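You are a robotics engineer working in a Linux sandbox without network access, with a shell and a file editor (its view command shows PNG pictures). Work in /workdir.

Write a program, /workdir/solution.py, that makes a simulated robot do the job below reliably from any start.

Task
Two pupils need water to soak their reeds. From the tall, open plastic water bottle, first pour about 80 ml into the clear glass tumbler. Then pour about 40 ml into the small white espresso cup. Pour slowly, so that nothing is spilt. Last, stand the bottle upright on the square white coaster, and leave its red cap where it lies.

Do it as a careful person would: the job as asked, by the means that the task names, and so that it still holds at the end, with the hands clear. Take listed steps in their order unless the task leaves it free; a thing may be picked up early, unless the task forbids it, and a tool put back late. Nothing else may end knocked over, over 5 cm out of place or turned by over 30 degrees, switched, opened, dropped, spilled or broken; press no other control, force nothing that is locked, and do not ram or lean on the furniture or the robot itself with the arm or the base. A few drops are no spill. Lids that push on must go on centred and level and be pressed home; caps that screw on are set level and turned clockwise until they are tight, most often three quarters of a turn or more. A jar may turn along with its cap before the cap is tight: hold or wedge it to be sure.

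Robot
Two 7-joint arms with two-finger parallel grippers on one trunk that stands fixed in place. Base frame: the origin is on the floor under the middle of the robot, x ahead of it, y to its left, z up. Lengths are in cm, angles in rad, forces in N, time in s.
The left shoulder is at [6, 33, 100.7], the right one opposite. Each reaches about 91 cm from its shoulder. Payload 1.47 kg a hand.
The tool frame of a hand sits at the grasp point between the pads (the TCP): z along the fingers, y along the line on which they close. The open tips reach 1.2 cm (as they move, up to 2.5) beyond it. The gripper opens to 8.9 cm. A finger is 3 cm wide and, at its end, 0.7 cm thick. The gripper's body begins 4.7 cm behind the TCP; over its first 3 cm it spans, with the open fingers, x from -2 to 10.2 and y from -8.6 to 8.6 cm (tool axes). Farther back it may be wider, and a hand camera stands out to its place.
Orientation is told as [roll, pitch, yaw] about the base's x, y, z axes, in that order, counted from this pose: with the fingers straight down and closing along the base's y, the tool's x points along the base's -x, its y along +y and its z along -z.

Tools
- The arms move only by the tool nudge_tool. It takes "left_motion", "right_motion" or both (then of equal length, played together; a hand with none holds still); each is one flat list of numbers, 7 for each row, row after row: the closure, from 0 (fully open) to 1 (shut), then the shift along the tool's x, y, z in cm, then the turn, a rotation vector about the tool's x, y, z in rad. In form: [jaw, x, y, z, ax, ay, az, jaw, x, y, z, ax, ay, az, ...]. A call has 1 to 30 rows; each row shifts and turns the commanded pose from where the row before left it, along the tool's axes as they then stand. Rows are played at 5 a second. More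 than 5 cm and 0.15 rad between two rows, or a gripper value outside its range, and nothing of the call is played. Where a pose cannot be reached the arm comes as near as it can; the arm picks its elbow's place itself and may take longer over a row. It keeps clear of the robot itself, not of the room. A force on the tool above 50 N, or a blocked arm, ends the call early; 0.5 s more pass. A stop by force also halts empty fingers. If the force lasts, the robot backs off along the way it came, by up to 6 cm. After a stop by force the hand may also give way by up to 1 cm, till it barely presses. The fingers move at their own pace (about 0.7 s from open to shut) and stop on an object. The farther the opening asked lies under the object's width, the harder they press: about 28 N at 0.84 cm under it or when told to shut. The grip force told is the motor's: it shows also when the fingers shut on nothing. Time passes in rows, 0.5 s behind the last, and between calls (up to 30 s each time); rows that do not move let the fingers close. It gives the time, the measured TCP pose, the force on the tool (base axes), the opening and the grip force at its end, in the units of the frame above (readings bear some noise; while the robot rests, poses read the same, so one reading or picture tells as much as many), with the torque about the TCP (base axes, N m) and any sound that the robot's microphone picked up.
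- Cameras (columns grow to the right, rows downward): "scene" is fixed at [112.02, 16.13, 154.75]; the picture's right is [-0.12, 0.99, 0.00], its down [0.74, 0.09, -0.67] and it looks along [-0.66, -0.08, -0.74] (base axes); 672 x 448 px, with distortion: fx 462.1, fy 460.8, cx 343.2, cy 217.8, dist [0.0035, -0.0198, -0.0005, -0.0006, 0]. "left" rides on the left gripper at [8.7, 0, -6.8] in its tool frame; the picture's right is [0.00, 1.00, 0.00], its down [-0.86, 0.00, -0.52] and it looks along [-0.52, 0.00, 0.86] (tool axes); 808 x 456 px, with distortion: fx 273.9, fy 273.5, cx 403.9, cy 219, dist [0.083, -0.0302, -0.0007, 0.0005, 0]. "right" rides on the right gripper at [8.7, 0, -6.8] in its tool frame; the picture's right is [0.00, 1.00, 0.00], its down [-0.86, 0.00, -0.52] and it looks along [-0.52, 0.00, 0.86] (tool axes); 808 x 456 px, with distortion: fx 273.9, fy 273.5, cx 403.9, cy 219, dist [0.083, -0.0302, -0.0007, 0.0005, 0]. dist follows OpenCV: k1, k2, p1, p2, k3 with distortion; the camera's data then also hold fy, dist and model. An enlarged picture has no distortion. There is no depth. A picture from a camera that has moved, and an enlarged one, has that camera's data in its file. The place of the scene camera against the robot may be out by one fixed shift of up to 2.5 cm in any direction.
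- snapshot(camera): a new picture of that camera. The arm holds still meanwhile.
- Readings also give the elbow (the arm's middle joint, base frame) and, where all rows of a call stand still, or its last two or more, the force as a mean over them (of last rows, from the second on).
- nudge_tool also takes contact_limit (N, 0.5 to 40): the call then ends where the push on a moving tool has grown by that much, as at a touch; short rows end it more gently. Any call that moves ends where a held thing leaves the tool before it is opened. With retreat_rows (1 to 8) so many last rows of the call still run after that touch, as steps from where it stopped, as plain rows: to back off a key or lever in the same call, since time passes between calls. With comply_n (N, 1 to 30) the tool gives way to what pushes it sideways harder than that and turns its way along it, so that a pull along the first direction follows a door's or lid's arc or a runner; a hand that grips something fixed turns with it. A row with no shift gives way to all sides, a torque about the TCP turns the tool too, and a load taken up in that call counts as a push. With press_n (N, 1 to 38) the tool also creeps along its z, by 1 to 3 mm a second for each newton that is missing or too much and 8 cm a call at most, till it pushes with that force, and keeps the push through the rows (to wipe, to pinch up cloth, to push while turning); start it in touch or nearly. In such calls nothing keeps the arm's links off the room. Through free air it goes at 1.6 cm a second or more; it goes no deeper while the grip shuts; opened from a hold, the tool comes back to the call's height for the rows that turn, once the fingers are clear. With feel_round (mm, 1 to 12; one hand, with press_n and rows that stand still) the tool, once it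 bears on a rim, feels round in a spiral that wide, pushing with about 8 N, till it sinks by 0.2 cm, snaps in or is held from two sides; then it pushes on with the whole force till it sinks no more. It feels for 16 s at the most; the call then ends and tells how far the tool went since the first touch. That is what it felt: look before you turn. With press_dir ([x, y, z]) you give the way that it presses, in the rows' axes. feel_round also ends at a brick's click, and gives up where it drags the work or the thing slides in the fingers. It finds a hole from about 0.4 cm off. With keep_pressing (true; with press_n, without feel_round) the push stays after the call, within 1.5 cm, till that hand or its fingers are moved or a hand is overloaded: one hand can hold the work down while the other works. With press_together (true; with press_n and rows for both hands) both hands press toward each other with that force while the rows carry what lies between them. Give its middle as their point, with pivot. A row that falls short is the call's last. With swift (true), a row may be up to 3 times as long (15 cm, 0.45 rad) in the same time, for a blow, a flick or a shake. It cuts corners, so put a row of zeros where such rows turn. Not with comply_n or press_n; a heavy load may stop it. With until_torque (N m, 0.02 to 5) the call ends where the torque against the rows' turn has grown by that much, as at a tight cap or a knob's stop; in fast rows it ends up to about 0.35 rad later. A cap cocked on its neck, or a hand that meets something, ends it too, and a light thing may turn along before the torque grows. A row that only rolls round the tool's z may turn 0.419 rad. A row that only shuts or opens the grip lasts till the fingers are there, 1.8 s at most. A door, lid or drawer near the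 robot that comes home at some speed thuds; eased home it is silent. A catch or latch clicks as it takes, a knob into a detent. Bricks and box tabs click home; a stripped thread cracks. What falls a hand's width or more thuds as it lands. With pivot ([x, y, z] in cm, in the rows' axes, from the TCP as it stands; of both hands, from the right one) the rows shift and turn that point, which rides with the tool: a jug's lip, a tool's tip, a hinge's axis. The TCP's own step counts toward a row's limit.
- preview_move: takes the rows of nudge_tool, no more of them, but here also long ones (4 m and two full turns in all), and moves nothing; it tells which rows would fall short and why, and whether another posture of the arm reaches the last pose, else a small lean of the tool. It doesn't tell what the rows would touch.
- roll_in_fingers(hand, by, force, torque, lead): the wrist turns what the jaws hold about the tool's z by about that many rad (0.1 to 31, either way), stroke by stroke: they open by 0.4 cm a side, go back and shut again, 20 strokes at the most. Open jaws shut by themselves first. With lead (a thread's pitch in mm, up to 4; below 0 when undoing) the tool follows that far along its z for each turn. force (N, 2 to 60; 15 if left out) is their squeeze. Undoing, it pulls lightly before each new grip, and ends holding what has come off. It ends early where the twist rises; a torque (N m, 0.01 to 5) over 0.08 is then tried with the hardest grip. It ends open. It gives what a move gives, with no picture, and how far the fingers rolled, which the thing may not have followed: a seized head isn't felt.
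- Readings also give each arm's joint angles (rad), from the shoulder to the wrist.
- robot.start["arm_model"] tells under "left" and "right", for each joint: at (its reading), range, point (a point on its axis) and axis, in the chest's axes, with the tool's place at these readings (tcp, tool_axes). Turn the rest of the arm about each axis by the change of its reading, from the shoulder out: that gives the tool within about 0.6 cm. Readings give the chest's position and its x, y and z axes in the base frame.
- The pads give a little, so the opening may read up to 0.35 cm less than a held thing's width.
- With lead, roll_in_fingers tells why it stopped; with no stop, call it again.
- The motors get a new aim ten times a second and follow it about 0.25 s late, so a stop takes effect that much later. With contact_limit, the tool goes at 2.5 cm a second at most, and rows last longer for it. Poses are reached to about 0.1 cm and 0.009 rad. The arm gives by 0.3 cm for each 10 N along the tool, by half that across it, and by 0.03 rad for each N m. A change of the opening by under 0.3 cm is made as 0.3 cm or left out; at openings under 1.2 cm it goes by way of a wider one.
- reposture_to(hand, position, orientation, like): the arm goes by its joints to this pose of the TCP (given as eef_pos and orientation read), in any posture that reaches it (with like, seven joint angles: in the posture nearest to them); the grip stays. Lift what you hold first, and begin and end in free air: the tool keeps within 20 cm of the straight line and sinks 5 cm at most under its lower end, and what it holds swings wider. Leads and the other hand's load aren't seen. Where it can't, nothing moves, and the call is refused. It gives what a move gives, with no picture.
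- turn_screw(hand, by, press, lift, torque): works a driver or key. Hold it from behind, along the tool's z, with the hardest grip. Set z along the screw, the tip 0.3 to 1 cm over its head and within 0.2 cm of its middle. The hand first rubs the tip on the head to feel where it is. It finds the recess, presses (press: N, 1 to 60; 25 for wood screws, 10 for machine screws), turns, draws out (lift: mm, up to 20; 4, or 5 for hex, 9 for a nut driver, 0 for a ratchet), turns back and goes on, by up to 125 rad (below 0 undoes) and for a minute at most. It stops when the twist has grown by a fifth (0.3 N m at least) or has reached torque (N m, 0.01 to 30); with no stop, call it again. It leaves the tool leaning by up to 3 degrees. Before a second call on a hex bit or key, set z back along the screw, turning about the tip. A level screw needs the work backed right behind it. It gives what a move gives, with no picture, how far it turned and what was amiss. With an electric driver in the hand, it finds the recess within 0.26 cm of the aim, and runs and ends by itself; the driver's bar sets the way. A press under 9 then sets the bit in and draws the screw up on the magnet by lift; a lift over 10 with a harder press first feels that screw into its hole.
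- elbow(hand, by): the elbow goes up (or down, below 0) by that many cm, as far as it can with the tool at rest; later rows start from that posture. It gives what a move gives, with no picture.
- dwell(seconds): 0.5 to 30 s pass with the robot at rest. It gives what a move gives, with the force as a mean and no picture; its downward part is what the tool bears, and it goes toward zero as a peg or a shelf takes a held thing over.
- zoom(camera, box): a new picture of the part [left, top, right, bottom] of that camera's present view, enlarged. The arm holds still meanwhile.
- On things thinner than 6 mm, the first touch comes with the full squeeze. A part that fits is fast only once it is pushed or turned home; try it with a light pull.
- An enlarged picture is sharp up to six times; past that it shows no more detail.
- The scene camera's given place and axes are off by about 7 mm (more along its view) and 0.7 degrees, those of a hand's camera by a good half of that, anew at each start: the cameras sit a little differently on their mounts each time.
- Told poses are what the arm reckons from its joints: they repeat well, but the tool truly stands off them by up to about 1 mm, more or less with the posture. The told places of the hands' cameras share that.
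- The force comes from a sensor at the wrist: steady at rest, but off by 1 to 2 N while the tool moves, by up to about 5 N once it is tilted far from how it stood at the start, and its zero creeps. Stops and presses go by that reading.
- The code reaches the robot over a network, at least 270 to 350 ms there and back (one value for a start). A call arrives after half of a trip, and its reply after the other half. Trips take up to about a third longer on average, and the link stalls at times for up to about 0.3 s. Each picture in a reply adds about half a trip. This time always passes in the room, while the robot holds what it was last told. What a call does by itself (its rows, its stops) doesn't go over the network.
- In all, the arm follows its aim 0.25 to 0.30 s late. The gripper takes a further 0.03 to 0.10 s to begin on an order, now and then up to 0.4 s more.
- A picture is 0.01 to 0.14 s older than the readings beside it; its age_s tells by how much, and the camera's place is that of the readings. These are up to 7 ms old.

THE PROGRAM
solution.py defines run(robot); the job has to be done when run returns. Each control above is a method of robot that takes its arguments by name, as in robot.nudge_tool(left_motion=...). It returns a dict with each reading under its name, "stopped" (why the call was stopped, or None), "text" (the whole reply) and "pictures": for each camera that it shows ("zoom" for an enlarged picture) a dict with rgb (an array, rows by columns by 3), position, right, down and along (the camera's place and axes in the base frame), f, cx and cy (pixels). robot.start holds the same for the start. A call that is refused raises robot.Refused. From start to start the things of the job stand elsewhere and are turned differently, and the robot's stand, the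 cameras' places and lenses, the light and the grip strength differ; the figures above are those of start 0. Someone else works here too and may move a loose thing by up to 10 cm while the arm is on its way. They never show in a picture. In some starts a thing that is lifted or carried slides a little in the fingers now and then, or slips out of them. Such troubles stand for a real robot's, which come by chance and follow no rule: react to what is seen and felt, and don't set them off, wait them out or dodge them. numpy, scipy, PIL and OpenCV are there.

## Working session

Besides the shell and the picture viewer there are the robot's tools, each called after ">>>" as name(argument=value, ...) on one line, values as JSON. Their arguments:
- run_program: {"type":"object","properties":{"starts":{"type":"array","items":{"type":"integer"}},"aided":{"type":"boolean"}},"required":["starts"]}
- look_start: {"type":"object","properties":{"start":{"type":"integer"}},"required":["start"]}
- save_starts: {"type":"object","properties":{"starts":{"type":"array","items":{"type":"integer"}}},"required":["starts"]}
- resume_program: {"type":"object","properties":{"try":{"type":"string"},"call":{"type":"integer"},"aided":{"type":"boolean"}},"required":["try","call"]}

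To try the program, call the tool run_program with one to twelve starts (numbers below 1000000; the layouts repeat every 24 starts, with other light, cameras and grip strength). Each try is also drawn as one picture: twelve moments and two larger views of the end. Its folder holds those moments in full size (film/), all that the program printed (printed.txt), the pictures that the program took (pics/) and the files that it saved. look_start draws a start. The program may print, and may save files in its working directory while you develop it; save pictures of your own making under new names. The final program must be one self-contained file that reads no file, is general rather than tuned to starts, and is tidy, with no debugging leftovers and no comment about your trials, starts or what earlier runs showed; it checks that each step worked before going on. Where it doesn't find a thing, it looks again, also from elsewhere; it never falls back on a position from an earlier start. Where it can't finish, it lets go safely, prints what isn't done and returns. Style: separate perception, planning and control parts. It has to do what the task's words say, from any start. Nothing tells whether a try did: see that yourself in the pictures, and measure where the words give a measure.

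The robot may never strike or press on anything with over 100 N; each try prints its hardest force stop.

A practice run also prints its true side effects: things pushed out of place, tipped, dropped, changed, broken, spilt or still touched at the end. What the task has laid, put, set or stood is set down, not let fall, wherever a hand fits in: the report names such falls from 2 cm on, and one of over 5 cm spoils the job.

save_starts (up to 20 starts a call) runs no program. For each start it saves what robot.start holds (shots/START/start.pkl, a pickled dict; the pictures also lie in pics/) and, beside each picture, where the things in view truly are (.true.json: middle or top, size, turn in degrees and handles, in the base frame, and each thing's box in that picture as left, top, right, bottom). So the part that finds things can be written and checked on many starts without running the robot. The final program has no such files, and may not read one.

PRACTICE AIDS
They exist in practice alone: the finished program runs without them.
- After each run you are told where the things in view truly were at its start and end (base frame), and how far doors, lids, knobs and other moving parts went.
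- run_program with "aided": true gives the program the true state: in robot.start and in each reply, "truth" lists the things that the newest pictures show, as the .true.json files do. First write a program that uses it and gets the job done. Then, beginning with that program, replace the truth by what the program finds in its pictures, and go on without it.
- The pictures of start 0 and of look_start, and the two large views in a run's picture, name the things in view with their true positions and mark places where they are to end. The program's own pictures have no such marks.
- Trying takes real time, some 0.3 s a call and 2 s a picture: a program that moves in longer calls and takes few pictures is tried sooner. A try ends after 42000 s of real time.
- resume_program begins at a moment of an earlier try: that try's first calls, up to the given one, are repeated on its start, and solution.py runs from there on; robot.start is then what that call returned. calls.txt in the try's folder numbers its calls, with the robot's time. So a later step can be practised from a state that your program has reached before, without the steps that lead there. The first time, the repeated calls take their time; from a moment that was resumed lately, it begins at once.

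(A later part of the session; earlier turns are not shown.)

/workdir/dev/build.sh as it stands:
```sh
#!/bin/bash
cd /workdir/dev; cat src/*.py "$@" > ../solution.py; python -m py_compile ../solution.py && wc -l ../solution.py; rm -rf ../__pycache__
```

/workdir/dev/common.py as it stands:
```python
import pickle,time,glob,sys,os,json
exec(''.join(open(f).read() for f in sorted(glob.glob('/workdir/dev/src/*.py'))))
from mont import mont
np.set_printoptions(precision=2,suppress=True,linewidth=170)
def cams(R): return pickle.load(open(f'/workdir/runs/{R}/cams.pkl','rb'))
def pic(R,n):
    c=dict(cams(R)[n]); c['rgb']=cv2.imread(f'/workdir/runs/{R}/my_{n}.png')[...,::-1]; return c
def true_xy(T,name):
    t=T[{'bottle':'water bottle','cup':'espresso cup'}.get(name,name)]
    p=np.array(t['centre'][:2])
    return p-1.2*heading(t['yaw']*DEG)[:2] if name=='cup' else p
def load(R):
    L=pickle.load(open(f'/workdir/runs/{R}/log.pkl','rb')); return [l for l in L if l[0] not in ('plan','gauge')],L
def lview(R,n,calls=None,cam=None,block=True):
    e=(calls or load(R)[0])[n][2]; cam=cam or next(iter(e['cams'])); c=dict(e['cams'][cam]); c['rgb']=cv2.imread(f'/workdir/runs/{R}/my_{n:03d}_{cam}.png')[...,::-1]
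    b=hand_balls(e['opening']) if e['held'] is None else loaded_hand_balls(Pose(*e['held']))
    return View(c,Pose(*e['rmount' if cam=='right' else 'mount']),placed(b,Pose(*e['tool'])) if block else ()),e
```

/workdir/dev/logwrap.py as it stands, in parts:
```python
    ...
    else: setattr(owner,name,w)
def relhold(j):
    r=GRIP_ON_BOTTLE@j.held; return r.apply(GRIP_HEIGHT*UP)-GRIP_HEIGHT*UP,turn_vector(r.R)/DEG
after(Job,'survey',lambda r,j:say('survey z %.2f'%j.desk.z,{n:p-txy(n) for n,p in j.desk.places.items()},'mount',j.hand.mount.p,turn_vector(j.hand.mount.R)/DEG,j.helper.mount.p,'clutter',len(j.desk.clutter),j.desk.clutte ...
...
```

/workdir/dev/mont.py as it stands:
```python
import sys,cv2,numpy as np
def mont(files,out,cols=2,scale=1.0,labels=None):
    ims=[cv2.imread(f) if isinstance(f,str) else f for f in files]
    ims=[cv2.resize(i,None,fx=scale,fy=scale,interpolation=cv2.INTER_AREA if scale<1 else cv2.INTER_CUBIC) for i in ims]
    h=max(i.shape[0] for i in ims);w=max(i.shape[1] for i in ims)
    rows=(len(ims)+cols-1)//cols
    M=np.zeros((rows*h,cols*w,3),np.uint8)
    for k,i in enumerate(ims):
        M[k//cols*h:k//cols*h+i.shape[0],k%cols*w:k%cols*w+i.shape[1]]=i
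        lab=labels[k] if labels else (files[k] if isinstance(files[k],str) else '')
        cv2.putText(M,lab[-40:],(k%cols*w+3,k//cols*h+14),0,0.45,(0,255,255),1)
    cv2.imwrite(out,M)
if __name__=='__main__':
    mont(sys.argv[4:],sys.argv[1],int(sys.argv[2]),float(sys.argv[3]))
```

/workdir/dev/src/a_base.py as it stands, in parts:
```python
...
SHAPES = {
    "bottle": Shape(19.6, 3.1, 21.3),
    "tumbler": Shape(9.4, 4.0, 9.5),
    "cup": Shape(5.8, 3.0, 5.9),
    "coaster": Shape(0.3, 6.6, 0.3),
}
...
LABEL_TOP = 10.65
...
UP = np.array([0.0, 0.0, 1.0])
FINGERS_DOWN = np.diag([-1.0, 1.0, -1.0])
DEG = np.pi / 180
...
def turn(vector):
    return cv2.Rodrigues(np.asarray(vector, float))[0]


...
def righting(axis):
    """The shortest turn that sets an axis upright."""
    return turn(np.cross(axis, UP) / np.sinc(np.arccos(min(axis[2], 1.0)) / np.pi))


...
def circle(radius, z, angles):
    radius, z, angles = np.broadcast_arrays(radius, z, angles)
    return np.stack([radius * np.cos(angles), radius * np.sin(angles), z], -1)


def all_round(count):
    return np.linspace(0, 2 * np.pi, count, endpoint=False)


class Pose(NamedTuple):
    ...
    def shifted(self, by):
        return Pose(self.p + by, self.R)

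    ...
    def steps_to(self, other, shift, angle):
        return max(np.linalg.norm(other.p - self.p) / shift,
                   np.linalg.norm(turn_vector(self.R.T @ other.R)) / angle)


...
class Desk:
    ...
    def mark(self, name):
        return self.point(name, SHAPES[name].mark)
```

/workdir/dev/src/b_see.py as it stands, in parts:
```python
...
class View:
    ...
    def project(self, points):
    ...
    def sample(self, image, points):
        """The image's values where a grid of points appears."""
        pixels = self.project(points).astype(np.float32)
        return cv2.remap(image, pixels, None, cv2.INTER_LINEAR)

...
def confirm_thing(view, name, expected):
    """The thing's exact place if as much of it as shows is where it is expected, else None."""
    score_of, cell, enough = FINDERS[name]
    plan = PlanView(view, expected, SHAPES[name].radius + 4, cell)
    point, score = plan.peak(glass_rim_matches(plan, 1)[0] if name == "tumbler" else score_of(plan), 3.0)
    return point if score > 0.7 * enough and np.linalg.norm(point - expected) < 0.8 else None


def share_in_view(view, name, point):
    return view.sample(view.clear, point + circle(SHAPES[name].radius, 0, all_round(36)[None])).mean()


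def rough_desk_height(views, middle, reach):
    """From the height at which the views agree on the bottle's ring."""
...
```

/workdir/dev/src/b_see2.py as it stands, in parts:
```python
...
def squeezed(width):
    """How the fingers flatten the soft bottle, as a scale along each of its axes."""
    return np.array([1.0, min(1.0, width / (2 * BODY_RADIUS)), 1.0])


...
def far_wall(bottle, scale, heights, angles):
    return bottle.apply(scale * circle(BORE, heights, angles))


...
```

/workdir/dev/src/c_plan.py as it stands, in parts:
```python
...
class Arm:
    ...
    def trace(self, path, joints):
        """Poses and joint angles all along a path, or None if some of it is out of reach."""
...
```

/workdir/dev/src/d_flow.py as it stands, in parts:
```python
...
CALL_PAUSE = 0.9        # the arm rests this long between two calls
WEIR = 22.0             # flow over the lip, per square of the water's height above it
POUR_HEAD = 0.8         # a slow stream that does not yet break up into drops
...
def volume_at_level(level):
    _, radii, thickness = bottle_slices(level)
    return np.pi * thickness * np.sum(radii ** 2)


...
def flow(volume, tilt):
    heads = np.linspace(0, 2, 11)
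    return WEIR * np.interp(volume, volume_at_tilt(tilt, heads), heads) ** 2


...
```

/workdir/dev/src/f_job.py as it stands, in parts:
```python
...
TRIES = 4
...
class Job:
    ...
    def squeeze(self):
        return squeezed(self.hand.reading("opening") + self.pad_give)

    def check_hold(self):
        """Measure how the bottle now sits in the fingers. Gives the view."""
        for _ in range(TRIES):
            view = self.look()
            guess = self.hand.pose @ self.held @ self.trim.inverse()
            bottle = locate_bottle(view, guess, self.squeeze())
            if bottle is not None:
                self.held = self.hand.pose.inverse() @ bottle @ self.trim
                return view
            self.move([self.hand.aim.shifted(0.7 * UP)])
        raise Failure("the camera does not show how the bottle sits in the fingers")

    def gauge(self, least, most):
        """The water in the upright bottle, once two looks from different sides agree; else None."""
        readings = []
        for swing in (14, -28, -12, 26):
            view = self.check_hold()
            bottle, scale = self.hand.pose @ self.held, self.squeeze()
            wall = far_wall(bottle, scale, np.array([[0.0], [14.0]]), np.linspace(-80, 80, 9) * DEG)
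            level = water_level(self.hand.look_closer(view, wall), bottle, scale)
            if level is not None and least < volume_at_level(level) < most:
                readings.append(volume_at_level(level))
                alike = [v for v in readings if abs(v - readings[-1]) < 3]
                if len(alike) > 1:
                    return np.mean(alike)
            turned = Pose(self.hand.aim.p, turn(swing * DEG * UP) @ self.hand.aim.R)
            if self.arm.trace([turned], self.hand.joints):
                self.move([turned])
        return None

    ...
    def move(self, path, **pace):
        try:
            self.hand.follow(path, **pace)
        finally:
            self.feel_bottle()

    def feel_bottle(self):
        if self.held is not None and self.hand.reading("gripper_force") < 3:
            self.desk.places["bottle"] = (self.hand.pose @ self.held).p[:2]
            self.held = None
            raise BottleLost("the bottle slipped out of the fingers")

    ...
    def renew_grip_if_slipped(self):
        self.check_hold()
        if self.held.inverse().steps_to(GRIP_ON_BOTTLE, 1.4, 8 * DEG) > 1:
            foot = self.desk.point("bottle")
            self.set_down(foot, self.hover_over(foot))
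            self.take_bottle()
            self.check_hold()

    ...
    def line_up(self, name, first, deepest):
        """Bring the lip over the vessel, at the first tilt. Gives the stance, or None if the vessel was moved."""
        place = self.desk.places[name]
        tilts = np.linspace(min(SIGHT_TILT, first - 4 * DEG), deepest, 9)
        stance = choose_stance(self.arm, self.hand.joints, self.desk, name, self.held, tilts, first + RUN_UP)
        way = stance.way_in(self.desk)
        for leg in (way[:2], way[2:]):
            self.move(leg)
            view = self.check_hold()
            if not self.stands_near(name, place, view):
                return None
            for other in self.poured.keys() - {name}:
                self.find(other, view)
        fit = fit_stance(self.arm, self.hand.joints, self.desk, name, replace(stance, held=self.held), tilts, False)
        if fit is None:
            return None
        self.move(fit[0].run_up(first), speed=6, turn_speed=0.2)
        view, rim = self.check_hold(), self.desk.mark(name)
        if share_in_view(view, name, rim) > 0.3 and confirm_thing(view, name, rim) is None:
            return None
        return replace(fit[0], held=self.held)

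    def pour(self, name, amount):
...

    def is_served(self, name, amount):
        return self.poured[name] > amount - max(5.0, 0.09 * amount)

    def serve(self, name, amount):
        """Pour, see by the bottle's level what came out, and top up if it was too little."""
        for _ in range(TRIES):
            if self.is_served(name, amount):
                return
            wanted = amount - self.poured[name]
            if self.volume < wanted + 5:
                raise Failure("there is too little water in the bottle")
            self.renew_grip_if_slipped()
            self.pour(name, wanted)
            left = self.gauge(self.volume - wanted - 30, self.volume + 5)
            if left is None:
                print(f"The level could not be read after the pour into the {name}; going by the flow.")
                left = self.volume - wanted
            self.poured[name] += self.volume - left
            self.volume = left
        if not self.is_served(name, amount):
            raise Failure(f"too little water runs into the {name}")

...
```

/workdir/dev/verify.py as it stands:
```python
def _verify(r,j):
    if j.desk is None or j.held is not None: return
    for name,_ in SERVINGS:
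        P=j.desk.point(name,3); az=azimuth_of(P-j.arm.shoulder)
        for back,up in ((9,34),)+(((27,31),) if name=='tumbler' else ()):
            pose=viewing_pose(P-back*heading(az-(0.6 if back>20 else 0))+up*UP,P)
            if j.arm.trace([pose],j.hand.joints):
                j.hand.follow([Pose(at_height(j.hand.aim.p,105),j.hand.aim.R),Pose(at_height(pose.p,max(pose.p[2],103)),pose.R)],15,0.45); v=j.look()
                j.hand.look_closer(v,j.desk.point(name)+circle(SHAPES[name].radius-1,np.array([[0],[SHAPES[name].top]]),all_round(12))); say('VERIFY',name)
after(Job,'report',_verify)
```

View /workdir/start0/pics/000_scene.png

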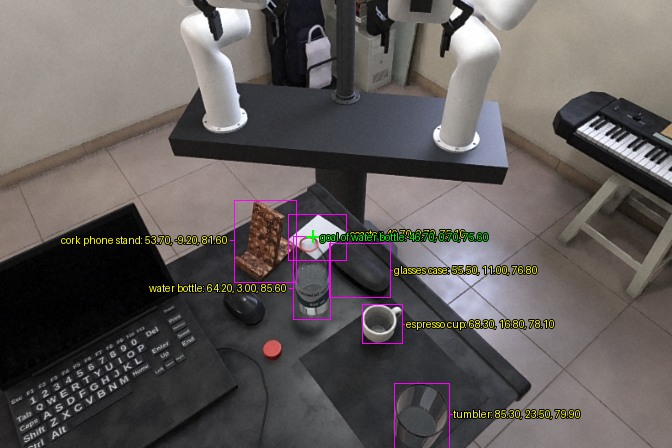

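```bash
cd /workdir/dev; cat > pours.py <<'E'
from common import *
def pours(R):
    calls,L=load(R); out=[]; k=-1; plan=None; vol=None
    for name,kw,e in L:
        if name=='plan': plan=dict(e,rows=[],R=R); continue
        if name=='gauge':
            if plan and plan['rows']: plan['left']=e['v']; out.append(plan); plan=None
            continue
        k+=1
        if plan is None or not e.get('held'): continue
        b=Pose(*e['tool'])@Pose(*e['held'])
        if name=='nudge_tool' and e['where'][-1]=='pour':
            R_=Rotation.from_euler("xyz", e['left_orientation']).as_matrix() @ FINGERS_DOWN
            after=Pose(np.array(e['left_eef_pos']),R_)@Pose(*e['held'])
            plan['rows'].append((k,len(kw['left_motion'])//7,np.arccos(b.R[2,2])/DEG,np.arccos(after.R[2,2])/DEG,calls[k-1][2]['time_s'],e['time_s']))
            plan['held']=Pose(*e['held']); plan['tool']=Pose(np.array(e['left_eef_pos']),R_)
        elif plan['rows'] and 'held_after' not in plan and np.abs(e['held'][0]-plan['held'].p).max()>0: plan['held_after']=Pose(*e['held'])
    return out
if __name__=='__main__':
  for R in sys.argv[1:]:
    for p in pours(R):
        print(R,'V %.1f want %.1f got %s'%(p['v'],p['a'],p['left'] and round(p['v']-p['left'],1)),'rows',len(p['tilts']),'tilt change by held after %.2f'%((np.arccos((p['tool']@p['held_after']).R[2,2])-np.arccos((p['tool']@p['held']).R[2,2]))/DEG))
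        i=0
        for k,n,a,b,t0,t1 in p['rows']:
            print('   call',k,n,'start %.2f (plan %.2f) end %.2f (plan %.2f)'%(a,p['tilts'][max(i-1,0)]/DEG,b,p['tilts'][i+n-1]/DEG),'dt %.2f'%(t1-t0)); i+=n
E
python pours.py 008_start4; grep -n "hold\|PLAN\|GAUGE" ../runs/008_start4/trace.txt | sed 's/ q \[.*//; s/np.float64//g' | cut -c1-150 | head -50
```

```text
13:#36 t=89.9 r=156   hold [ 0.07  0.06 -0.05] [0.18 0.08 0.03] 5.51 11.8 err [-0.09  0.12  0.12]
26:#69 t=140.5 r=235   hold [ 0.09  0.05 -0.02] [ 0.04 -0.16  0.02] 5.47 10.4 err [-0.04  0.11  0.16]
27:#71 t=144.4 r=243   hold [ 0.1   0.04 -0.06] [ 0.06 -0.19  0.02] 5.47 11.0 err [-0.08  0.13  0.16]
30:#74 t=148.7 r=253   hold [ 0.06  0.   -0.06] [ 0.01 -0.06  0.02] 5.47 10.1 err [-0.12  0.14  0.1 ]
33:#75 t=148.7 r=256 GAUGE 228.68886160406302
34:#76 t=148.7 r=260   hold [ 0.07 -0.01 -0.04] [ 0.01 -0.07  0.02] 5.47 10.1 err [-0.12  0.12  0.12]
35:#76 t=148.7 r=260 PLAN V 228.7 want 80.0 44 max 91.31
37:#79 t=162.2 r=284   hold [ 0.07  0.01 -0.  ] [ 0.06 -0.07  0.02] 5.47 11.0 err [-0.08 -0.1   0.19]
41:#81 t=166.5 r=293   hold [ 0.07  0.07 -0.06] [ 0.12 -0.12  0.02] 5.47 11.1 err [-0.12 -0.02  0.18]
45:#83 t=170.6 r=323   hold [ 0.13  0.06 -0.03] [ 0.09 -0.03  0.02] 5.47 10.9 err [-0.05 -0.14  0.13]
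46:#87 t=184.9 r=611   hold [ 0.11  0.04 -0.05] [ 0.17 -0.12  0.01] 5.47 10.4 err [-0.03 -0.08  0.16]
48:#89 t=193.4 r=630   hold [ 0.09  0.03 -0.04] [ 0.05 -0.15  0.02] 5.47 10.3 err [-0.16  0.08  0.08]
51:#92 t=197.6 r=641   hold [-0.03  0.02 -0.62] [-0.06 -2.56  0.02] 5.47 10.5 err [-0.17  0.01  0.1 ]
54:#93 t=197.6 r=644 GAUGE 155.44605149122867
55:#94 t=197.6 r=648   hold [-0.03  0.03 -0.62] [-0.1  -2.54  0.02] 5.47 10.5 err [-0.17  0.01  0.1 ]
56:#94 t=197.6 r=648 PLAN V 155.4 want 40.0 32 max 93.18
58:#96 t=207.7 r=666   hold [-0.04  0.03 -0.6 ] [ 0.41 -2.46  0.03] 5.47 10.9 err [-0.03 -0.09  0.13]
62:#98 t=212.2 r=675   hold [-0.    0.07 -0.61] [ 0.18 -2.71  0.03] 5.47 10.8 err [ 0.02 -0.04  0.19]
66:#100 t=216.3 r=684   hold [-0.05  0.07 -0.62] [ 0.15 -2.61  0.03] 5.47 10.6 err [ 0.03 -0.05  0.14]
67:#104 t=228.1 r=867   hold [ 0.    0.06 -0.62] [ 0.16 -2.72  0.03] 5.47 10.4 err [-0.   -0.04  0.15]
69:#106 t=235.3 r=882   hold [-0.06  0.05 -0.65] [-0.   -2.51  0.02] 5.47 10.9 err [-0.13  0.06  0.16]
72:#109 t=239.6 r=893   hold [-0.07  0.08 -0.62] [ 0.07 -2.58  0.02] 5.47 10.6 err [-0.08  0.13  0.12]
75:#110 t=239.6 r=896 GAUGE 120.64668170832513
76:#111 t=239.6 r=900   hold [-0.07  0.09 -0.62] [ 0.07 -2.58  0.02] 5.47 10.6 err [-0.08  0.14  0.12]
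77:#111 t=239.6 r=900 PLAN V 120.6 want 5.2 20 max 92.93
79:#113 t=248.7 r=915   hold [-0.04  0.07 -0.65] [ 0.13 -2.63  0.03] 5.47 10.4 err [-0.04 -0.01  0.14]
83:#115 t=253.2 r=926   hold [-0.1   0.09 -0.8 ] [  0.03 -12.68   0.02] 5.47 10.3 err [-0.   -0.07  0.18]
87:#117 t=257.7 r=946   hold [-0.02  0.05 -0.83] [ -0.28 -12.71  -0.01] 5.47 10.4 err [ 0.01 -0.17  0.07]
90:#121 t=272.7 r=987   hold [-0.05 -0.   -0.84] [ -0.2 -12.9  -0. ] 5.47 10.8 err [ 0.06 -0.1   0.17]
94:#123 t=277.1 r=998   hold [-0.1   0.1  -0.81] [ -0.   -12.52   0.01] 5.47 10.6 err [ 0.02 -0.06  0.22]
97:#125 t=281.0 r=1006   hold [ 0.01 -0.   -0.84] [ -0.17 -12.88  -0.  ] 5.47 10.7 err [ 0.01 -0.11  0.07]
100:#129 t=296.2 r=1072   hold [-0.04  0.04 -0.82] [ -0.21 -12.93  -0.01] 5.47 10.8 err [ 0.01 -0.1   0.1 ]
104:#131 t=300.5 r=1083   hold [-0.08  0.08 -0.83] [  0.03 -12.69   0.01] 5.47 10.4 err [ 0.02 -0.05  0.13]
107:#133 t=304.5 r=1093   hold [-0.    0.03 -0.85] [ -0.19 -12.91  -0.  ] 5.47 10.8 err [ 0.   -0.14  0.08]
110:#137 t=319.8 r=1126   hold [-0.    0.04 -0.83] [ -0.12 -13.     0.  ] 5.47 10.9 err [ 0.03 -0.14  0.07]
113:#139 t=323.9 r=1136   hold [-0.07  0.05 -0.84] [ -0.09 -12.67   0.  ] 5.47 10.9 err [-0.03 -0.11  0.18]
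116:#141 t=327.9 r=1146   hold [-0.12  0.02 -0.79] [ -0.1  -12.95   0.01] 5.47 10.7 err [ 0.05 -0.11  0.11]
119:#146 t=342.9 r=1178   hold [-0.04  0.09 -0.84] [  0.03 -15.74   0.02] 5.47 10.5 err [0.01 0.02 0.13]Traceback (most recent call last):
  File "/workdir/dev/pours.py", line 21, in <module>
    for p in pours(R):
             ~~~~~^^^
  File "/workdir/dev/pours.py", line 15, in pours
    plan['rows'].append((k,len(kw['left_motion'])//7,np.arccos(b.R[2,2])/DEG,np.arccos(after.R[2,2])/DEG,calls[k-1][2]['time_s'],e['time_s']))
                                                                                                         ~~~~~~~~~~~~~^^^^^^^^^^
KeyError: 'time_s'
```

```bash
cd /workdir/dev; sed -i "s/calls\[k-1\]\[2\]\['time_s'\]/[c[2]['time_s'] for c in calls[:k] if 'time_s' in c[2]][-1]/" pours.py; python pours.py 008_start4; sed -n 80,90p ../runs/008_start4/calls.txt | cut -c1-120
```

```text
008_start4 V 228.7 want 80.0 got 73.2 rows 44 tilt change by held after 0.03
   call 84 30 start 75.13 (plan 75.35) end 90.37 (plan 90.29) dt 7.50
   call 85 14 start 90.37 (plan 90.29) end 80.46 (plan 80.58) dt 3.60
008_start4 V 155.4 want 40.0 got 34.8 rows 32 tilt change by held after -0.07
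   call 101 30 start 78.82 (plan 78.63) end 86.05 (plan 86.15) dt 7.50
   call 102 2 start 86.05 (plan 86.15) end 82.27 (plan 82.15) dt 1.30
80 166.5 s nudge_tool
81 166.8 s snapshot
82 170.6 s nudge_tool
83 170.9 s snapshot
84 178.1 s nudge_tool
85 181.7 s nudge_tool
86 184.9 s nudge_tool
87 185.3 s snapshot
88 193.4 s nudge_tool
89 193.7 s snapshot
90 194.4 s zoom
```

```bash
cd /workdir/dev; grep -h "confirm\|stance" ../runs/008_start4/trace.txt | sed 's/ q \[.*//; s/np.float64//g' | cut -c1-150 | head -40; sed -n 8,27p ../runs/008_start4/trace.txt | sed 's/ q \[.*//; s/np.float64//g' | cut -c1-200
```

```text
#16 t=62.2 r=107    confirm bottle share 1.00 [-0.14  0.05]
#45 t=106.3 r=177    confirm bottle share 1.00 [-0.07 -0.1 ]
#49 t=111.9 r=185    confirm bottle share 1.00 [-0.1  -0.06]
#76 t=148.7 r=261 stance az -69 spin 62 [5.3  4.2  3.07 1.92 1.59 1.4  1.21 1.06 0.96]
#79 t=162.2 r=284    confirm tumbler share 1.00 [-0.26 -0.19]
#79 t=162.2 r=284    confirm cup share 0.00 None
#81 t=166.5 r=293    confirm tumbler share 0.66 [-0.15 -0.1 ]
#81 t=166.5 r=293    confirm cup share 0.00 None
#87 t=184.9 r=611    confirm tumbler share 0.71 [-0.18 -0.11]
#94 t=197.6 r=649 stance az -75 spin 50 [8.9  7.73 6.52 5.28 4.01 2.73 1.77 1.22 0.93]
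#96 t=207.7 r=666    confirm cup share 1.00 [-0.24 -0.15]
#96 t=207.7 r=666    confirm tumbler share 0.00 None
#98 t=212.2 r=675    confirm cup share 0.64 [-0.2  -0.07]
#98 t=212.2 r=675    confirm tumbler share 0.00 None
#104 t=228.1 r=867    confirm cup share 0.65 [-0.21 -0.05]
#111 t=239.6 r=901 stance az -75 spin 50 [8.9  7.74 6.54 5.31 4.06 2.78 1.88 1.32 0.95]
#113 t=248.7 r=915    confirm cup share 1.00 [-0.25 -0.12]
#113 t=248.7 r=915    confirm tumbler share 0.00 None
#115 t=253.2 r=926    confirm cup share 0.65 [-0.21 -0.07]
#115 t=253.2 r=926    confirm tumbler share 0.00 None
#117 t=257.7 r=946    confirm cup share 0.31 None
#119 t=267.2 r=974 stance az -75 spin 50 [8.9  7.74 6.54 5.31 4.06 2.78 1.94 1.38 0.95]
#121 t=272.7 r=987    confirm cup share 1.00 [-0.26 -0.17]
#121 t=272.7 r=987    confirm tumbler share 0.30 None
#123 t=277.1 r=998    confirm cup share 0.61 [-0.22 -0.1 ]
#123 t=277.1 r=998    confirm tumbler share 0.24 [ 0.13 -0.07]
#125 t=281.0 r=1006    confirm cup share 0.31 None
#127 t=290.6 r=1059 stance az -75 spin 50 [8.9  7.74 6.54 5.31 4.06 2.78 1.88 1.32 0.95]
#129 t=296.2 r=1072    confirm cup share 1.00 [-0.26 -0.13]
#129 t=296.2 r=1072    confirm tumbler share 0.27 None
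#131 t=300.5 r=1083    confirm cup share 1.00 [-0.24 -0.04]
#131 t=300.5 r=1083    confirm tumbler share 0.83 [0.13 0.05]
#133 t=304.5 r=1093    confirm cup share 0.31 None
#135 t=314.1 r=1113 stance az -75 spin 50 [8.9  7.74 6.54 5.31 4.06 2.78 1.92 1.36 0.95]
#137 t=319.8 r=1126    confirm cup share 1.00 [-0.24 -0.17]
#137 t=319.8 r=1126    confirm tumbler share 0.29 [-0.27 -0.19]
#139 t=323.9 r=1136    confirm cup share 0.64 [-0.19 -0.1 ]
#139 t=323.9 r=1136    confirm tumbler share 0.18 [ 0.2  -0.12]
#141 t=327.9 r=1146    confirm cup share 0.31 None
#22 t=69.8 r=118   ring (array([-0.17,  0.08,  0.12]), array([-0.08, -0.18]))
#24 t=72.4 r=123   ring (array([-0.14,  0.12,  0.11]), array([-0.26, -0.12]))
#26 t=74.6 r=126   ring (array([-0.14,  0.13,  0.11]), array([-0.22, -0.23]))
#28 t=77.2 r=130   ring (array([-0.15,  0.14,  0.09]), array([-0.29, -0.21]))
#34 t=84.2 r=145 width 5.56 5.51
#36 t=89.9 r=156   hold [ 0.07  0.06 -0.05] [0.18 0.08 0.03] 5.51 11.8 err [-0.09  0.12  0.12]
#37 t=92.7 r=160 STOPPED stopped in row 7 (left hand): the held thing left the tool; the commanded pose is now the measured one
#45 t=106.3 r=177    confirm bottle share 1.00 [-0.07 -0.1 ]
#46 t=107.8 r=179 side -34 swing -8
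#48 t=111.9 r=183 elbow [-2.1  -0.09  2.26  2.53 -0.59 -0.85  0.38] [ 12.51  29.91 129.61] 1, 2.014, -3.019] right_elbow: [3.7, -51.51, 123.9] chest position: [0.0, 0.0, 100.69] chest axes: [[1.0, 0.0
#49 t=111.9 r=185    confirm bottle share 1.00 [-0.1  -0.06]
#51 t=114.1 r=188   ring (array([-0.33,  0.1 ,  0.31]), array([-0.16, -0.08]))
#53 t=117.0 r=193   ring (array([-0.1 ,  0.01,  0.09]), array([ 0.43, -0.13]))
#55 t=119.6 r=197   ring (array([-0.13,  0.03,  0.15]), array([-0.52,  0.05]))
#57 t=122.2 r=201   ring (array([-0.1 ,  0.03,  0.14]), array([-0.13, -0.2 ]))
#59 t=124.5 r=204   ring (array([-0.12,  0.08,  0.11]), array([-0.15, -0.2 ]))
#61 t=127.0 r=208   ring (array([-0.13,  0.08,  0.12]), array([-0.28, -0.22]))
#67 t=133.9 r=222 width 5.595 5.47
#69 t=140.5 r=235   hold [ 0.09  0.05 -0.02] [ 0.04 -0.16  0.02] 5.47 10.4 err [-0.04  0.11  0.16]
#71 t=144.4 r=243   hold [ 0.1   0.04 -0.06] [ 0.06 -0.19  0.02] 5.47 11.0 err [-0.08  0.13  0.16]
```

```bash
cd /workdir/dev; python - <<'E'
import re
def sub(f,a,b):
    s=open(f).read(); assert s.count(a)==1,(f,a); open(f,'w').write(s.replace(a,b))
sv='''def share_in_view(view, name, point):
    return view.sample(view.clear, point + circle(SHAPES[name].radius, 0, all_round(36)[None])).mean()


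'''
sub('src/b_see.py',sv,'')
sub('logwrap.py','def relhold(j):',sv.rstrip()+'\ndef relhold(j):')
sub('src/d_flow.py','WEIR = 22.0 ','WEIR = 19.0 ')
f='src/f_job.py'
sub(f,'''        view, rim = self.check_hold(), self.desk.mark(name)
        if share_in_view(view, name, rim) > 0.3 and confirm_thing(view, name, rim) is None:
            return None
        return replace(fit[0], held=self.held)
''','''        self.check_hold()
        return replace(fit[0], held=self.held) if fit[0].held.steps_to(self.held, 1.5, 5 * DEG) < 1 else None
''')
sub(f,'''        """Bring the lip over the vessel, at the first tilt. Gives the stance, or None if the vessel was moved."""''',
'''        """Bring the lip over the vessel. Gives the stance, or None if the vessel or the bottle shifted."""''')
sub(f,'''        for _ in range(TRIES):
            stance = self.line_up(''','''        for _ in range(TRIES):
            self.renew_grip_if_slipped()
            stance = self.line_up(''')
sub(f,'''                break
        self.feel_bottle()
''','''                break
        self.book(name, amount)
        self.feel_bottle()
''')
sub(f,'''    def is_served(self''','''    def book(self, name, amount):
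        self.poured[name] += amount
        self.volume -= amount

    def is_served(self''')
sub(f,'''            self.renew_grip_if_slipped()
            self.pour(name, wanted)
            left = self.gauge(self.volume - wanted - 30, self.volume + 5)
            if left is None:
                print(f"The level could not be read after the pour into the {name}; going by the flow.")
                left = self.volume - wanted
            self.poured[name] += self.volume - left
            self.volume = left
''','''            self.pour(name, wanted)
            left = self.gauge(self.volume - 30, self.volume + wanted + 5)
            if left is None:
                print(f"The level could not be read after the pour into the {name}; going by the flow.")
            else:
                self.book(name, self.volume - left)
''')
sub(f,'''        for swing in (14, -28, -12, 26):
            view = self.check_hold()
            bottle, scale = self.hand.pose @ self.held, self.squeeze()
''','''        for swing in (14, -28, -12, 26, 7):
            view = self.check_hold()
            bottle, scale = self.hand.pose @ self.held, self.squeeze()
''')
sub(f,'''            if level is not None and least < volume_at_level(level) < most:''','''            if level is not None and bottle.R[2, 2] > np.cos(2 * DEG) and least < volume_at_level(level) < most:''')
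sub(f,'''turn(swing * DEG * UP) @ self.hand.aim.R)''','''turn(swing * DEG * UP) @ righting(bottle.R[:, 2]) @ self.hand.aim.R)''')
E
./build.sh logwrap.py verify.py
```

```text
1412 ../solution.py
```

>>> run_program(starts=[5,6,1], aided=true)

```text
start 5: the program ran to its end; ended at 449 s after 208 calls; force stops 0; side effects: none; picture: runs/009_start5/film.png
truly, at the start (base frame, cm): water bottle middle [66.0, -3.3, 85.6], turned -21.0 degrees; tumbler middle [72.7, 17.4, 79.9], turned 77.0 degrees; espresso cup middle [90.2, 19.4, 78.1], turned -153.0 degrees; coaster middle [50.2, -2.8, 75.1], turned 57.0 degrees; cork phone stand middle [57.3, -12.7, 81.6], turned 60.0 degrees; glasses case middle [59.0, 7.4, 76.8], turned 53.0 degrees
truly, at the end (base frame, cm): water bottle middle [50.1, -3.1, 85.9], turned -24.0 degrees; tumbler middle [72.7, 17.4, 79.9], turned 77.0 degrees; espresso cup middle [90.2, 19.4, 78.1], turned -153.0 degrees; coaster middle [50.2, -2.8, 75.1], turned 57.0 degrees; mouse mat middle [80.6, 15.5, 75.1], turned 45.0 degrees; glasses case middle [59.0, 7.4, 76.8], turned 53.0 degrees; usb stick middle [98.3, -2.1, 78.5], turned 135.0 degrees; bottle cap middle [78.5, -6.4, 75.8], turned 45.0 degrees; usb hub middle [98.3, -2.1, 75.9], turned 135.0 degrees; usb hub cord middle [85.5, -8.2, 75.3]
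truly, parts that move: black laptop print key slides from 0 (shut) to 2 (open) mm: -0 at the start, -0 to -0 on the way, -0 at the end; black laptop backup key slides from 0 (shut) to 2 (open) mm: -0 at the start, -0 to -0 on the way, -0 at the end; black laptop power button slides from 0 (shut) to 2 (open) mm: -0 at the start, -0 to -0 on the way, -0 at the end; black laptop send key slides from 0 (shut) to 2 (open) mm: -0 at the start, -0 to -0 on the way, -0 at the end; black laptop end key slides from 0 (shut) to 2 (open) mm: -0 at the start, -0 to -0 on the way, -0 at the end; black laptop right key slides from 0 (shut) to 2 (open) mm: -0 at the start, -0 to -0 on the way, -0 at the end; black laptop delete key slides from 0 (shut) to 2 (open) mm: -0 at the start, -0 to -0 on the way, -0 at the end; gaming chair left armrest slides from 0 (shut) to 70 (open) mm: -0 at the start, -0 to -0 on the way, -0 at the end
The level could not be read after the pour into the tumbler; going by the flow.
Done: 80 ml into the tumbler (80 ml poured).
Done: 40 ml into the cup (45 ml poured).
Done: the bottle stood on the coaster.
real 1721 sim 447.5

start 6: the program ran to its end; ended at 277 s after 119 calls; force stops 0; side effects: none; picture: runs/009_start6/film.png
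truly, at the start (base frame, cm): water bottle middle [67.9, -1.3, 85.6], turned 117.0 degrees; tumbler middle [78.4, 9.0, 79.9], turned -152.0 degrees; espresso cup middle [81.9, 24.7, 78.1], turned -138.0 degrees; coaster middle [50.2, -2.8, 75.1], turned 57.0 degrees; cork phone stand middle [57.3, -12.7, 81.6], turned 60.0 degrees; glasses case middle [59.0, 7.4, 76.8], turned 53.0 degrees
truly, at the end (base frame, cm): water bottle middle [49.8, -2.8, 85.9], turned 107.0 degrees; tumbler middle [78.4, 9.0, 79.9], turned -152.0 degrees; espresso cup middle [81.9, 24.7, 78.1], turned -138.0 degrees; coaster middle [50.2, -2.8, 75.1], turned 57.0 degrees; mouse mat middle [80.6, 15.5, 75.1], turned 45.0 degrees; glasses case middle [59.0, 7.4, 76.8], turned 53.0 degrees; bottle cap middle [78.5, -6.4, 75.8], turned 45.0 degrees
truly, parts that move: black laptop print key slides from 0 (shut) to 2 (open) mm: -0 at the start, -0 to -0 on the way, -0 at the end; black laptop backup key slides from 0 (shut) to 2 (open) mm: -0 at the start, -0 to -0 on the way, -0 at the end; black laptop power button slides from 0 (shut) to 2 (open) mm: -0 at the start, -0 to -0 on the way, -0 at the end; black laptop send key slides from 0 (shut) to 2 (open) mm: -0 at the start, -0 to -0 on the way, -0 at the end; black laptop end key slides from 0 (shut) to 2 (open) mm: -0 at the start, -0 to -0 on the way, -0 at the end; black laptop right key slides from 0 (shut) to 2 (open) mm: -0 at the start, -0 to -0 on the way, -0 at the end; black laptop delete key slides from 0 (shut) to 2 (open) mm: -0 at the start, -0 to -0 on the way, -0 at the end; black laptop down key slides from 0 (shut) to 2 (open) mm: -0 at the start, -0 to -0 on the way, -0 at the end
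Done: 80 ml into the tumbler (73 ml poured).
Done: 40 ml into the cup (38 ml poured).
Done: the bottle stood on the coaster.
real 1230 sim 275.5

start 1: the program ran to its end; ended at 276 s after 119 calls; force stops 0; side effects: none; picture: runs/009_start1/film.png
truly, at the start (base frame, cm): water bottle middle [64.3, -3.8, 85.6], turned -166.0 degrees; tumbler middle [77.1, 10.8, 79.9], turned 119.0 degrees; espresso cup middle [86.0, 21.0, 78.1], turned 101.0 degrees; coaster middle [50.2, -2.8, 75.1], turned 57.0 degrees; cork phone stand middle [57.3, -12.7, 81.6], turned 60.0 degrees; glasses case middle [59.0, 7.4, 76.8], turned 53.0 degrees; computer mouse middle [70.0, -14.1, 76.8], turned 145.0 degrees
truly, at the end (base frame, cm): water bottle middle [50.1, -2.9, 85.9], turned -144.0 degrees; tumbler middle [77.1, 10.8, 79.9], turned 119.0 degrees; espresso cup middle [86.0, 21.0, 78.1], turned 101.0 degrees; coaster middle [50.2, -2.8, 75.1], turned 57.0 degrees; mouse mat middle [80.6, 15.6, 75.1], turned 45.0 degrees; glasses case middle [59.0, 7.4, 76.8], turned 53.0 degrees; bottle cap middle [78.5, -6.4, 75.8], turned 45.0 degrees; usb stick middle [98.3, -2.1, 78.5], turned 135.0 degrees; usb hub cord middle [85.5, -8.2, 75.3]; usb hub middle [98.3, -2.1, 75.9], turned 135.0 degrees
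truly, parts that move: black laptop print key slides from 0 (shut) to 2 (open) mm: -0 at the start, -0 to -0 on the way, -0 at the end; black laptop backup key slides from 0 (shut) to 2 (open) mm: -0 at the start, -0 to -0 on the way, -0 at the end; black laptop power button slides from 0 (shut) to 2 (open) mm: -0 at the start, -0 to -0 on the way, -0 at the end; black laptop send key slides from 0 (shut) to 2 (open) mm: -0 at the start, -0 to -0 on the way, -0 at the end; black laptop end key slides from 0 (shut) to 2 (open) mm: -0 at the start, -0 to -0 on the way, -0 at the end; black laptop right key slides from 0 (shut) to 2 (open) mm: -0 at the start, -0 to -0 on the way, -0 at the end; black laptop delete key slides from 0 (shut) to 2 (open) mm: -0 at the start, -0 to -0 on the way, -0 at the end; gaming chair left armrest slides from 0 (shut) to 70 (open) mm: -0 at the start, -0 to -0 on the way, -0 at the end
Done: 80 ml into the tumbler (82 ml poured).
Done: 40 ml into the cup (38 ml poured).
Done: the bottle stood on the coaster.
real 1372 sim 275.1
```

```bash
cd /workdir/dev; python pours.py 009_start5 009_start6 009_start1; cat > tr.sh <<'E'
#!/bin/bash
grep -E "${2:-.}" /workdir/runs/$1/trace.txt | sed 's/ q \[.*//; s/np.float64//g; s/array//g; s/ r=[0-9]*//; s/  */ /g' | cut -c1-${3:-130}
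E
chmod +x tr.sh; ./tr.sh 009_start5 "hold|PLAN|GAUGE|lines|level|STOP|MOVED|stance|width|SOUND"
```

```text
009_start5 V 218.5 want 80.0 got 10.5 rows 49 tilt change by held after -0.00
   call 51 30 start 75.71 (plan 75.80) end 90.66 (plan 90.45) dt 7.60
   call 52 19 start 90.66 (plan 90.45) end 80.75 (plan 80.80) dt 4.60
009_start5 V 208.0 want 69.5 got None rows 44 tilt change by held after -0.05
   call 109 30 start 76.03 (plan 76.27) end 91.29 (plan 90.93) dt 7.60
   call 110 14 start 91.29 (plan 90.93) end 80.97 (plan 80.98) dt 3.70
009_start5 V 138.5 want 40.0 got 44.9 rows 34 tilt change by held after 0.02
   call 173 30 start 79.05 (plan 79.41) end 91.00 (plan 91.09) dt 7.80
   call 174 4 start 91.00 (plan 91.09) end 83.49 (plan 83.09) dt 1.70
009_start6 V 206.7 want 80.0 got 73.1 rows 49 tilt change by held after 0.03
   call 51 30 start 76.24 (plan 76.33) end 90.77 (plan 90.98) dt 7.50
   call 52 19 start 90.77 (plan 90.98) end 81.28 (plan 81.40) dt 4.70
009_start6 V 133.6 want 40.0 got 33.7 rows 34 tilt change by held after 0.01
   call 68 30 start 79.62 (plan 79.64) end 91.12 (plan 91.34) dt 7.60
   call 69 4 start 91.12 (plan 91.34) end 83.31 (plan 83.34) dt 1.60
009_start6 V 99.9 want 6.3 got 4.7 rows 21 tilt change by held after -0.00
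   call 85 21 start 81.01 (plan 81.27) end 81.52 (plan 81.66) dt 5.80
009_start1 V 215.4 want 80.0 got 71.6 rows 49 tilt change by held after -0.04
   call 51 30 start 76.05 (plan 75.94) end 90.64 (plan 90.59) dt 7.60
   call 52 19 start 90.64 (plan 90.59) end 80.74 (plan 80.95) dt 4.70
009_start1 V 143.8 want 8.4 got 10.0 rows 21 tilt change by held after 0.06
   call 68 21 start 78.91 (plan 79.17) end 81.46 (plan 81.39) dt 5.70
009_start1 V 133.8 want 40.0 got 37.9 rows 34 tilt change by held after 0.32
   call 84 30 start 79.47 (plan 79.63) end 91.39 (plan 91.33) dt 7.50
   call 85 4 start 91.39 (plan 91.33) end 83.36 (plan 83.33) dt 1.70
#34 t=87.3 width 5.5600000000000005 5.61
#36 t=94.0 hold [ 0.1 -0.05 -0.1 ] [0.09 0.04 0.09] 5.61 14.8 err [-0.06 -0.04 -0. ]
#38 t=97.8 hold [ 0.12 -0.04 -0.1 ] [ 0.19 -0. 0.09] 5.61 14.9 err [-0.05 -0.03 0.07]
#39 t=97.8 lines [ 7.78 10.54]
#39 t=97.8 level ((7.92), (218.9))
#41 t=102.2 hold [ 0.12 -0.04 -0.08] [ 0.08 -0.08 0.09] 5.61 15.0 err [-0.02 -0.03 0.02]
#42 t=102.2 lines [ 7.72 10.52]
#42 t=102.2 level ((7.89), (218.1))
#42 t=102.2 GAUGE 218.48628622168687
#42 t=102.2 PLAN V 218.5 want 80.0 49 max 91.90
#43 t=102.2 hold [ 0.12 -0.04 -0.09] [ 0.06 -0.06 0.09] 5.61 15.0 err [-0.01 -0.03 0.01]
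#43 t=102.2 stance az -98 spin 50 [5.3 4.18 3.03 1.84 1.57 1.38 1.19 1.05 0.94]
#46 t=116.5 hold [-0.05 0.04 -0.18] [ 0.3 -0.21 0.09] 5.61 12.3 err [-0.11 0.01 0.07]
#48 t=120.5 hold [-0.06 -0.02 -0.15] [ 0.03 -0.2 0.09] 5.61 12.3 err [-0.09 -0.04 0.06]
#50 t=124.7 hold [-0.07 -0. -0.21] [-0.02 -0.11 0.09] 5.61 13.0 err [-0.12 0.01 0.06]
#54 t=140.2 hold [-0.05 -0.04 -0.23] [ 0.04 -0.19 0.09] 5.61 12.3 err [-0.12 -0.05 0.08]
#56 t=146.8 hold [-0.49 -0.01 -0.39] [ -0.07 -10.6 0.06] 5.52 11.4 err [-0.39 0.34 0.04]
#57 t=146.8 lines [ 7.2 11.78]
#57 t=146.8 level ((7.64), (210.9))
#59 t=151.5 hold [-0.49 0.01 -0.42] [ -0.08 -10.66 0.06] 5.52 10.3 err [-0.47 0.23 0.12]
#60 t=151.5 lines [ 7.54 11.78]
#60 t=151.5 level ((7.54), (208.1))
#62 t=156.5 hold [-0.46 0.02 -0.39] [ 0.05 -10.64 0.07] 5.52 10.9 err [-0.26 0.4 0.14]
#63 t=156.5 lines [ 7.52 11.8 ]
#63 t=156.5 level ((7.53), (207.9))
#63 t=156.5 GAUGE 208.00974255378873
#63 t=156.5 PLAN V 208.0 want 69.5 44 max 91.82
#64 t=156.5 hold [-0.47 0.02 -0.39] [ 0.03 -10.63 0.07] 5.52 10.9 err [-0.27 0.4 0.14]
#66 t=165.2 hold [-0.61 -0.06 -0.67] [ -0.05 -10.86 0.06] 5.52 11.1 err [-0.46 0.33 0.06]
#69 t=176.0 STOPPED stopped in row 17 (left hand): the force on the tool changed by as much as was asked; the commanded pose now l
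#71 t=179.4 MOVED water bottle [66.4, -3.6, 85.8] [66.9, -4.1, 85.7] hand [66.48 -3.75 87.27]
#97 t=216.4 width 5.605 5.48
#99 t=222.5 hold [ 0.09 -0.05 -0.09] [-0.13 0.18 0.16] 5.48 12.7 err [-0.07 0.01 0.03]
#101 t=226.3 hold [-0.14 -0.04 -0.85] [ 0.24 -6.16 0.18] 5.48 11.7 err [-0.06 0. 0.08]
#101 t=226.3 stance az -98 spin 50 [5.3 4.18 3.03 1.85 1.58 1.38 1.19 1.05 0.95]
#104 t=237.4 hold [-0.06 0.11 -0.87] [ 0.33 -6.7 0.18] 5.52 12.0 err [ 0.07 -0.06 -0. ]
#106 t=241.4 hold [-0.09 0.05 -0.88] [ 0.33 -6.75 0.18] 5.52 11.9 err [ 0.06 -0.11 0.02]
#108 t=245.6 hold [-0.1 0.01 -0.9 ] [ 0.28 -6.8 0.18] 5.52 11.7 err [ 0.07 -0.05 0.01]
#112 t=260.1 hold [-0.03 0.01 -0.89] [ 0.24 -6.84 0.17] 5.52 11.9 err [ 0.1 -0.09 0.01]
#114 t=266.8 hold [-0.06 -0.06 -0.93] [ 0.19 -11.18 0.19] 5.52 11.8 err [ 0.01 -0.11 0.09]
#115 t=266.8 lines [10.5]
#115 t=266.8 level ((10.69), (297.2))
#117 t=271.3 hold [-0.06 -0.03 -0.95] [ 0.08 -11.25 0.18] 5.52 11.2 err [ 0.07 -0.06 0.08]
#118 t=271.3 lines [10.5]
#118 t=271.3 level ((10.49), (291.7))
#119 t=271.3 hold [-0.05 -0.02 -0.95] [ 0.07 -11.29 0.18] 5.52 11.2 err [ 0.09 -0.05 0.07]
#120 t=271.3 lines [10.48]
#120 t=271.3 level ((10.48), (291.2))
#122 t=278.1 hold [-0.11 -0.08 -0.93] [ 0.25 -11.24 0.19] 5.52 11.4 err [ 0.05 -0.08 0.04]
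#123 t=278.1 lines [10.46]
#123 t=278.1 level ((10.46), (290.8))
#125 t=283.2 hold [-0.08 0.02 -0.98] [ -0.03 -11.21 0.17] 5.52 11.6 err [ 0.03 -0.06 0. ]
#126 t=283.2 lines [ 4.22 10.52]
#126 t=283.2 level ((4.42), (119.9))
#127 t=287.2 GAUGE None
#127 t=287.2 PLAN V 138.5 want 40.0 34 max 94.03
#128 t=287.2 hold [-0.08 -0.05 -1.01] [ 0.06 -11.17 0.17] 5.52 12.0 err [-0.01 -0.04 0.08]
#130 t=293.1 hold [-0.25 0.02 -1.57] [ 0.31 -14.37 0.21] 5.48 11.6 err [ 0. -0. 0.1]
#133 t=303.7 STOPPED stopped in row 18 (left hand): the force on the tool changed by as much as was asked; the commanded pose now 
#161 t=343.1 width 5.605 5.48
#163 t=349.6 hold [ 0.05 -0.01 -0.04] [ 0.23 0.06 -0. ] 5.48 11.9 err [-0.04 0.02 0.01]
#165 t=353.5 hold [ 0.04 -0. -0.1 ] [ 0.21 0.17 -0. ] 5.48 12.6 err [-0.06 0.06 0.1 ]
#165 t=353.5 stance az -69 spin 62 [8.9 7.69 6.45 5.17 3.86 2.93 2.6 2.29 1.98]
#168 t=364.7 hold [ 0.11 -0.06 -0.07] [ 0.42 0.18 -0. ] 5.48 11.9 err [-0.07 -0.09 0.04]
#170 t=369.6 hold [ 0.11 -0.03 -0.28] [-0.09 -5.03 -0.03] 5.52 12.3 err [-0.02 -0.06 -0.02]
#172 t=373.9 hold [ 0.13 -0.05 -0.27] [-0.27 -5. -0.03] 5.52 12.2 err [ 0.05 -0.02 -0.06]
#176 t=386.7 hold [ 0.17 -0.05 -0.26] [-0.2 -5.09 -0.03] 5.52 12.4 err [ 0.11 -0.01 -0.11]
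#178 t=393.7 hold [ 0.07 -0.02 -0.24] [ 0.01 -4.68 -0.02] 5.48 12.2 err [-0.03 -0.1 0.08]
#179 t=393.7 lines [ 3.42 10.6 ]
#179 t=393.7 level ((3.49), (93.6))
#181 t=398.0 hold [ 0.07 -0.04 -0.27] [-0.14 -4.75 -0.03] 5.48 11.6 err [ 0.04 -0.14 -0.01]
#182 t=398.0 lines [ 3.34 10.56]
#182 t=398.0 level ((3.49), (93.6))
#182 t=398.0 GAUGE 93.61791020335122
#183 t=398.0 hold [ 0.07 -0.03 -0.26] [-0.16 -4.74 -0.03] 5.48 11.6 err [ 0.04 -0.14 0. ]
#186 t=408.3 hold [ 0.12 0.02 -0.25] [ 0.05 -4.76 -0.02] 5.48 11.9 err [-0.06 -0.06 0.08]
#189 t=413.1 hold [ 0. -0.01 -0.81] [ 0.09 -6.23 -0.02] 5.52 12.5 err [ 0.07 -0.09 0.06]
#192 t=423.0 STOPPED stopped in row 20 (left hand): the force on the tool changed by as much as was asked; the commanded pose now 
```

View /workdir/runs/009_start5/film.png

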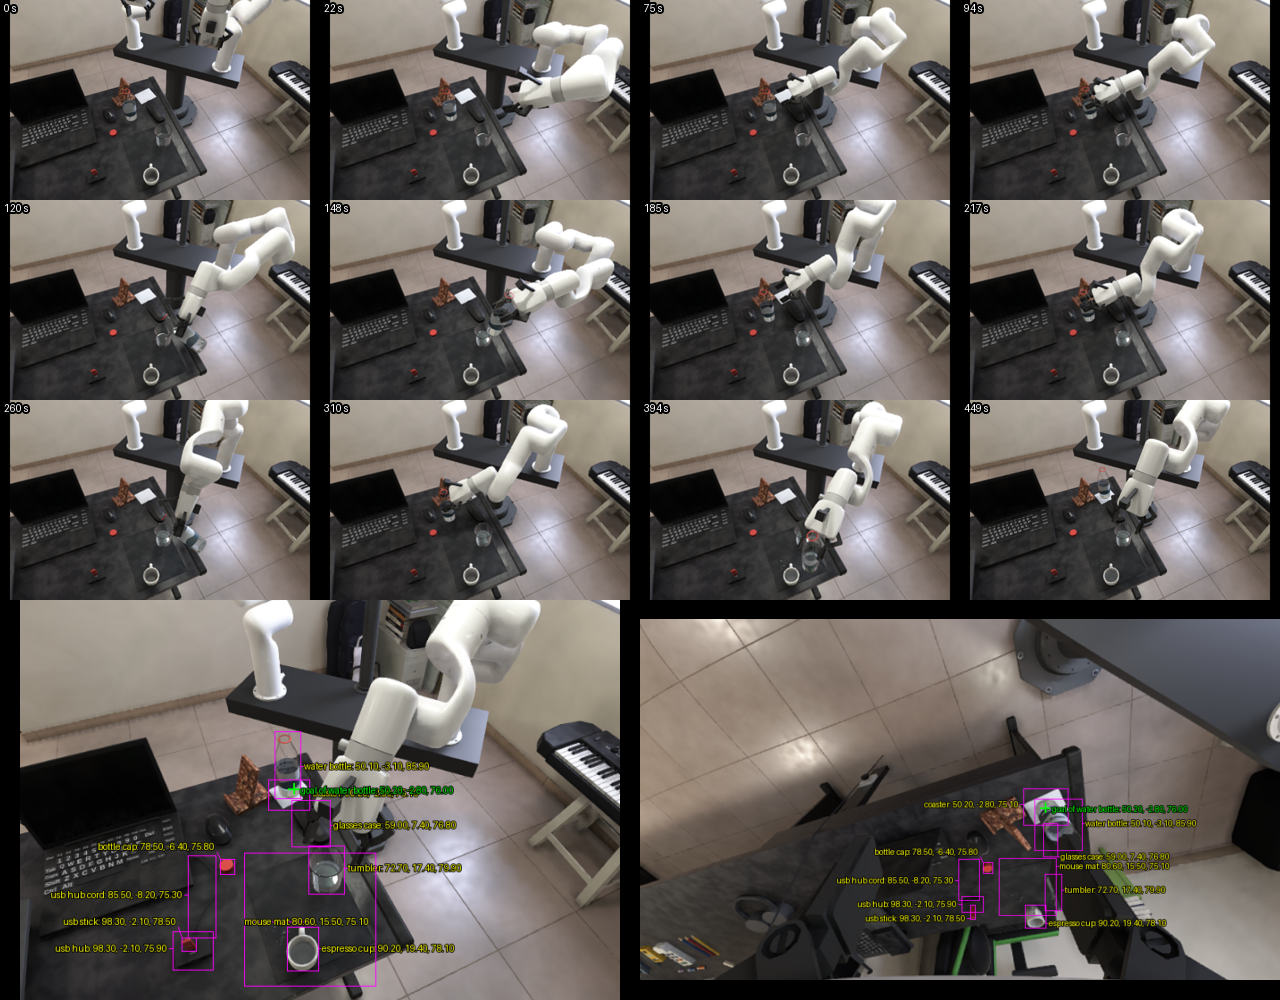

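```bash
cd /workdir/dev; cat > lv.py <<'E'
from common import *
def show(items,cols=4,scale=0.6):
  ims=[];lab=[]
  for R,n in items:
    v,e=lview(R,n,block=False); b=Pose(*e['tool'])@Pose(*e['held']); sc=squeezed(e['opening']+0.08)
    im=v.rgb.astype(np.uint8)[...,::-1].copy()
    for h in (0,4.3,LABEL_TOP):
        for p in v.project(far_wall(b,sc,h,np.linspace(-70,70,9)*DEG)): cv2.circle(im,tuple(np.int32(p.round())),2,(0,255,0),-1)
    ims.append(im); lab.append(f'{R} {n}')
  mont(ims,'m1.png',cols,scale,lab)
if __name__=='__main__':
  R=sys.argv[1]; show([(R,int(n)) for n in sys.argv[2:]])
E
python lv.py 009_start5 42 57 60 63 115 118 126 182; python - <<'E'
import cv2; print(cv2.imread('/workdir/dev/m1.png').shape)
E
```

```text
(546, 1940, 3)
```

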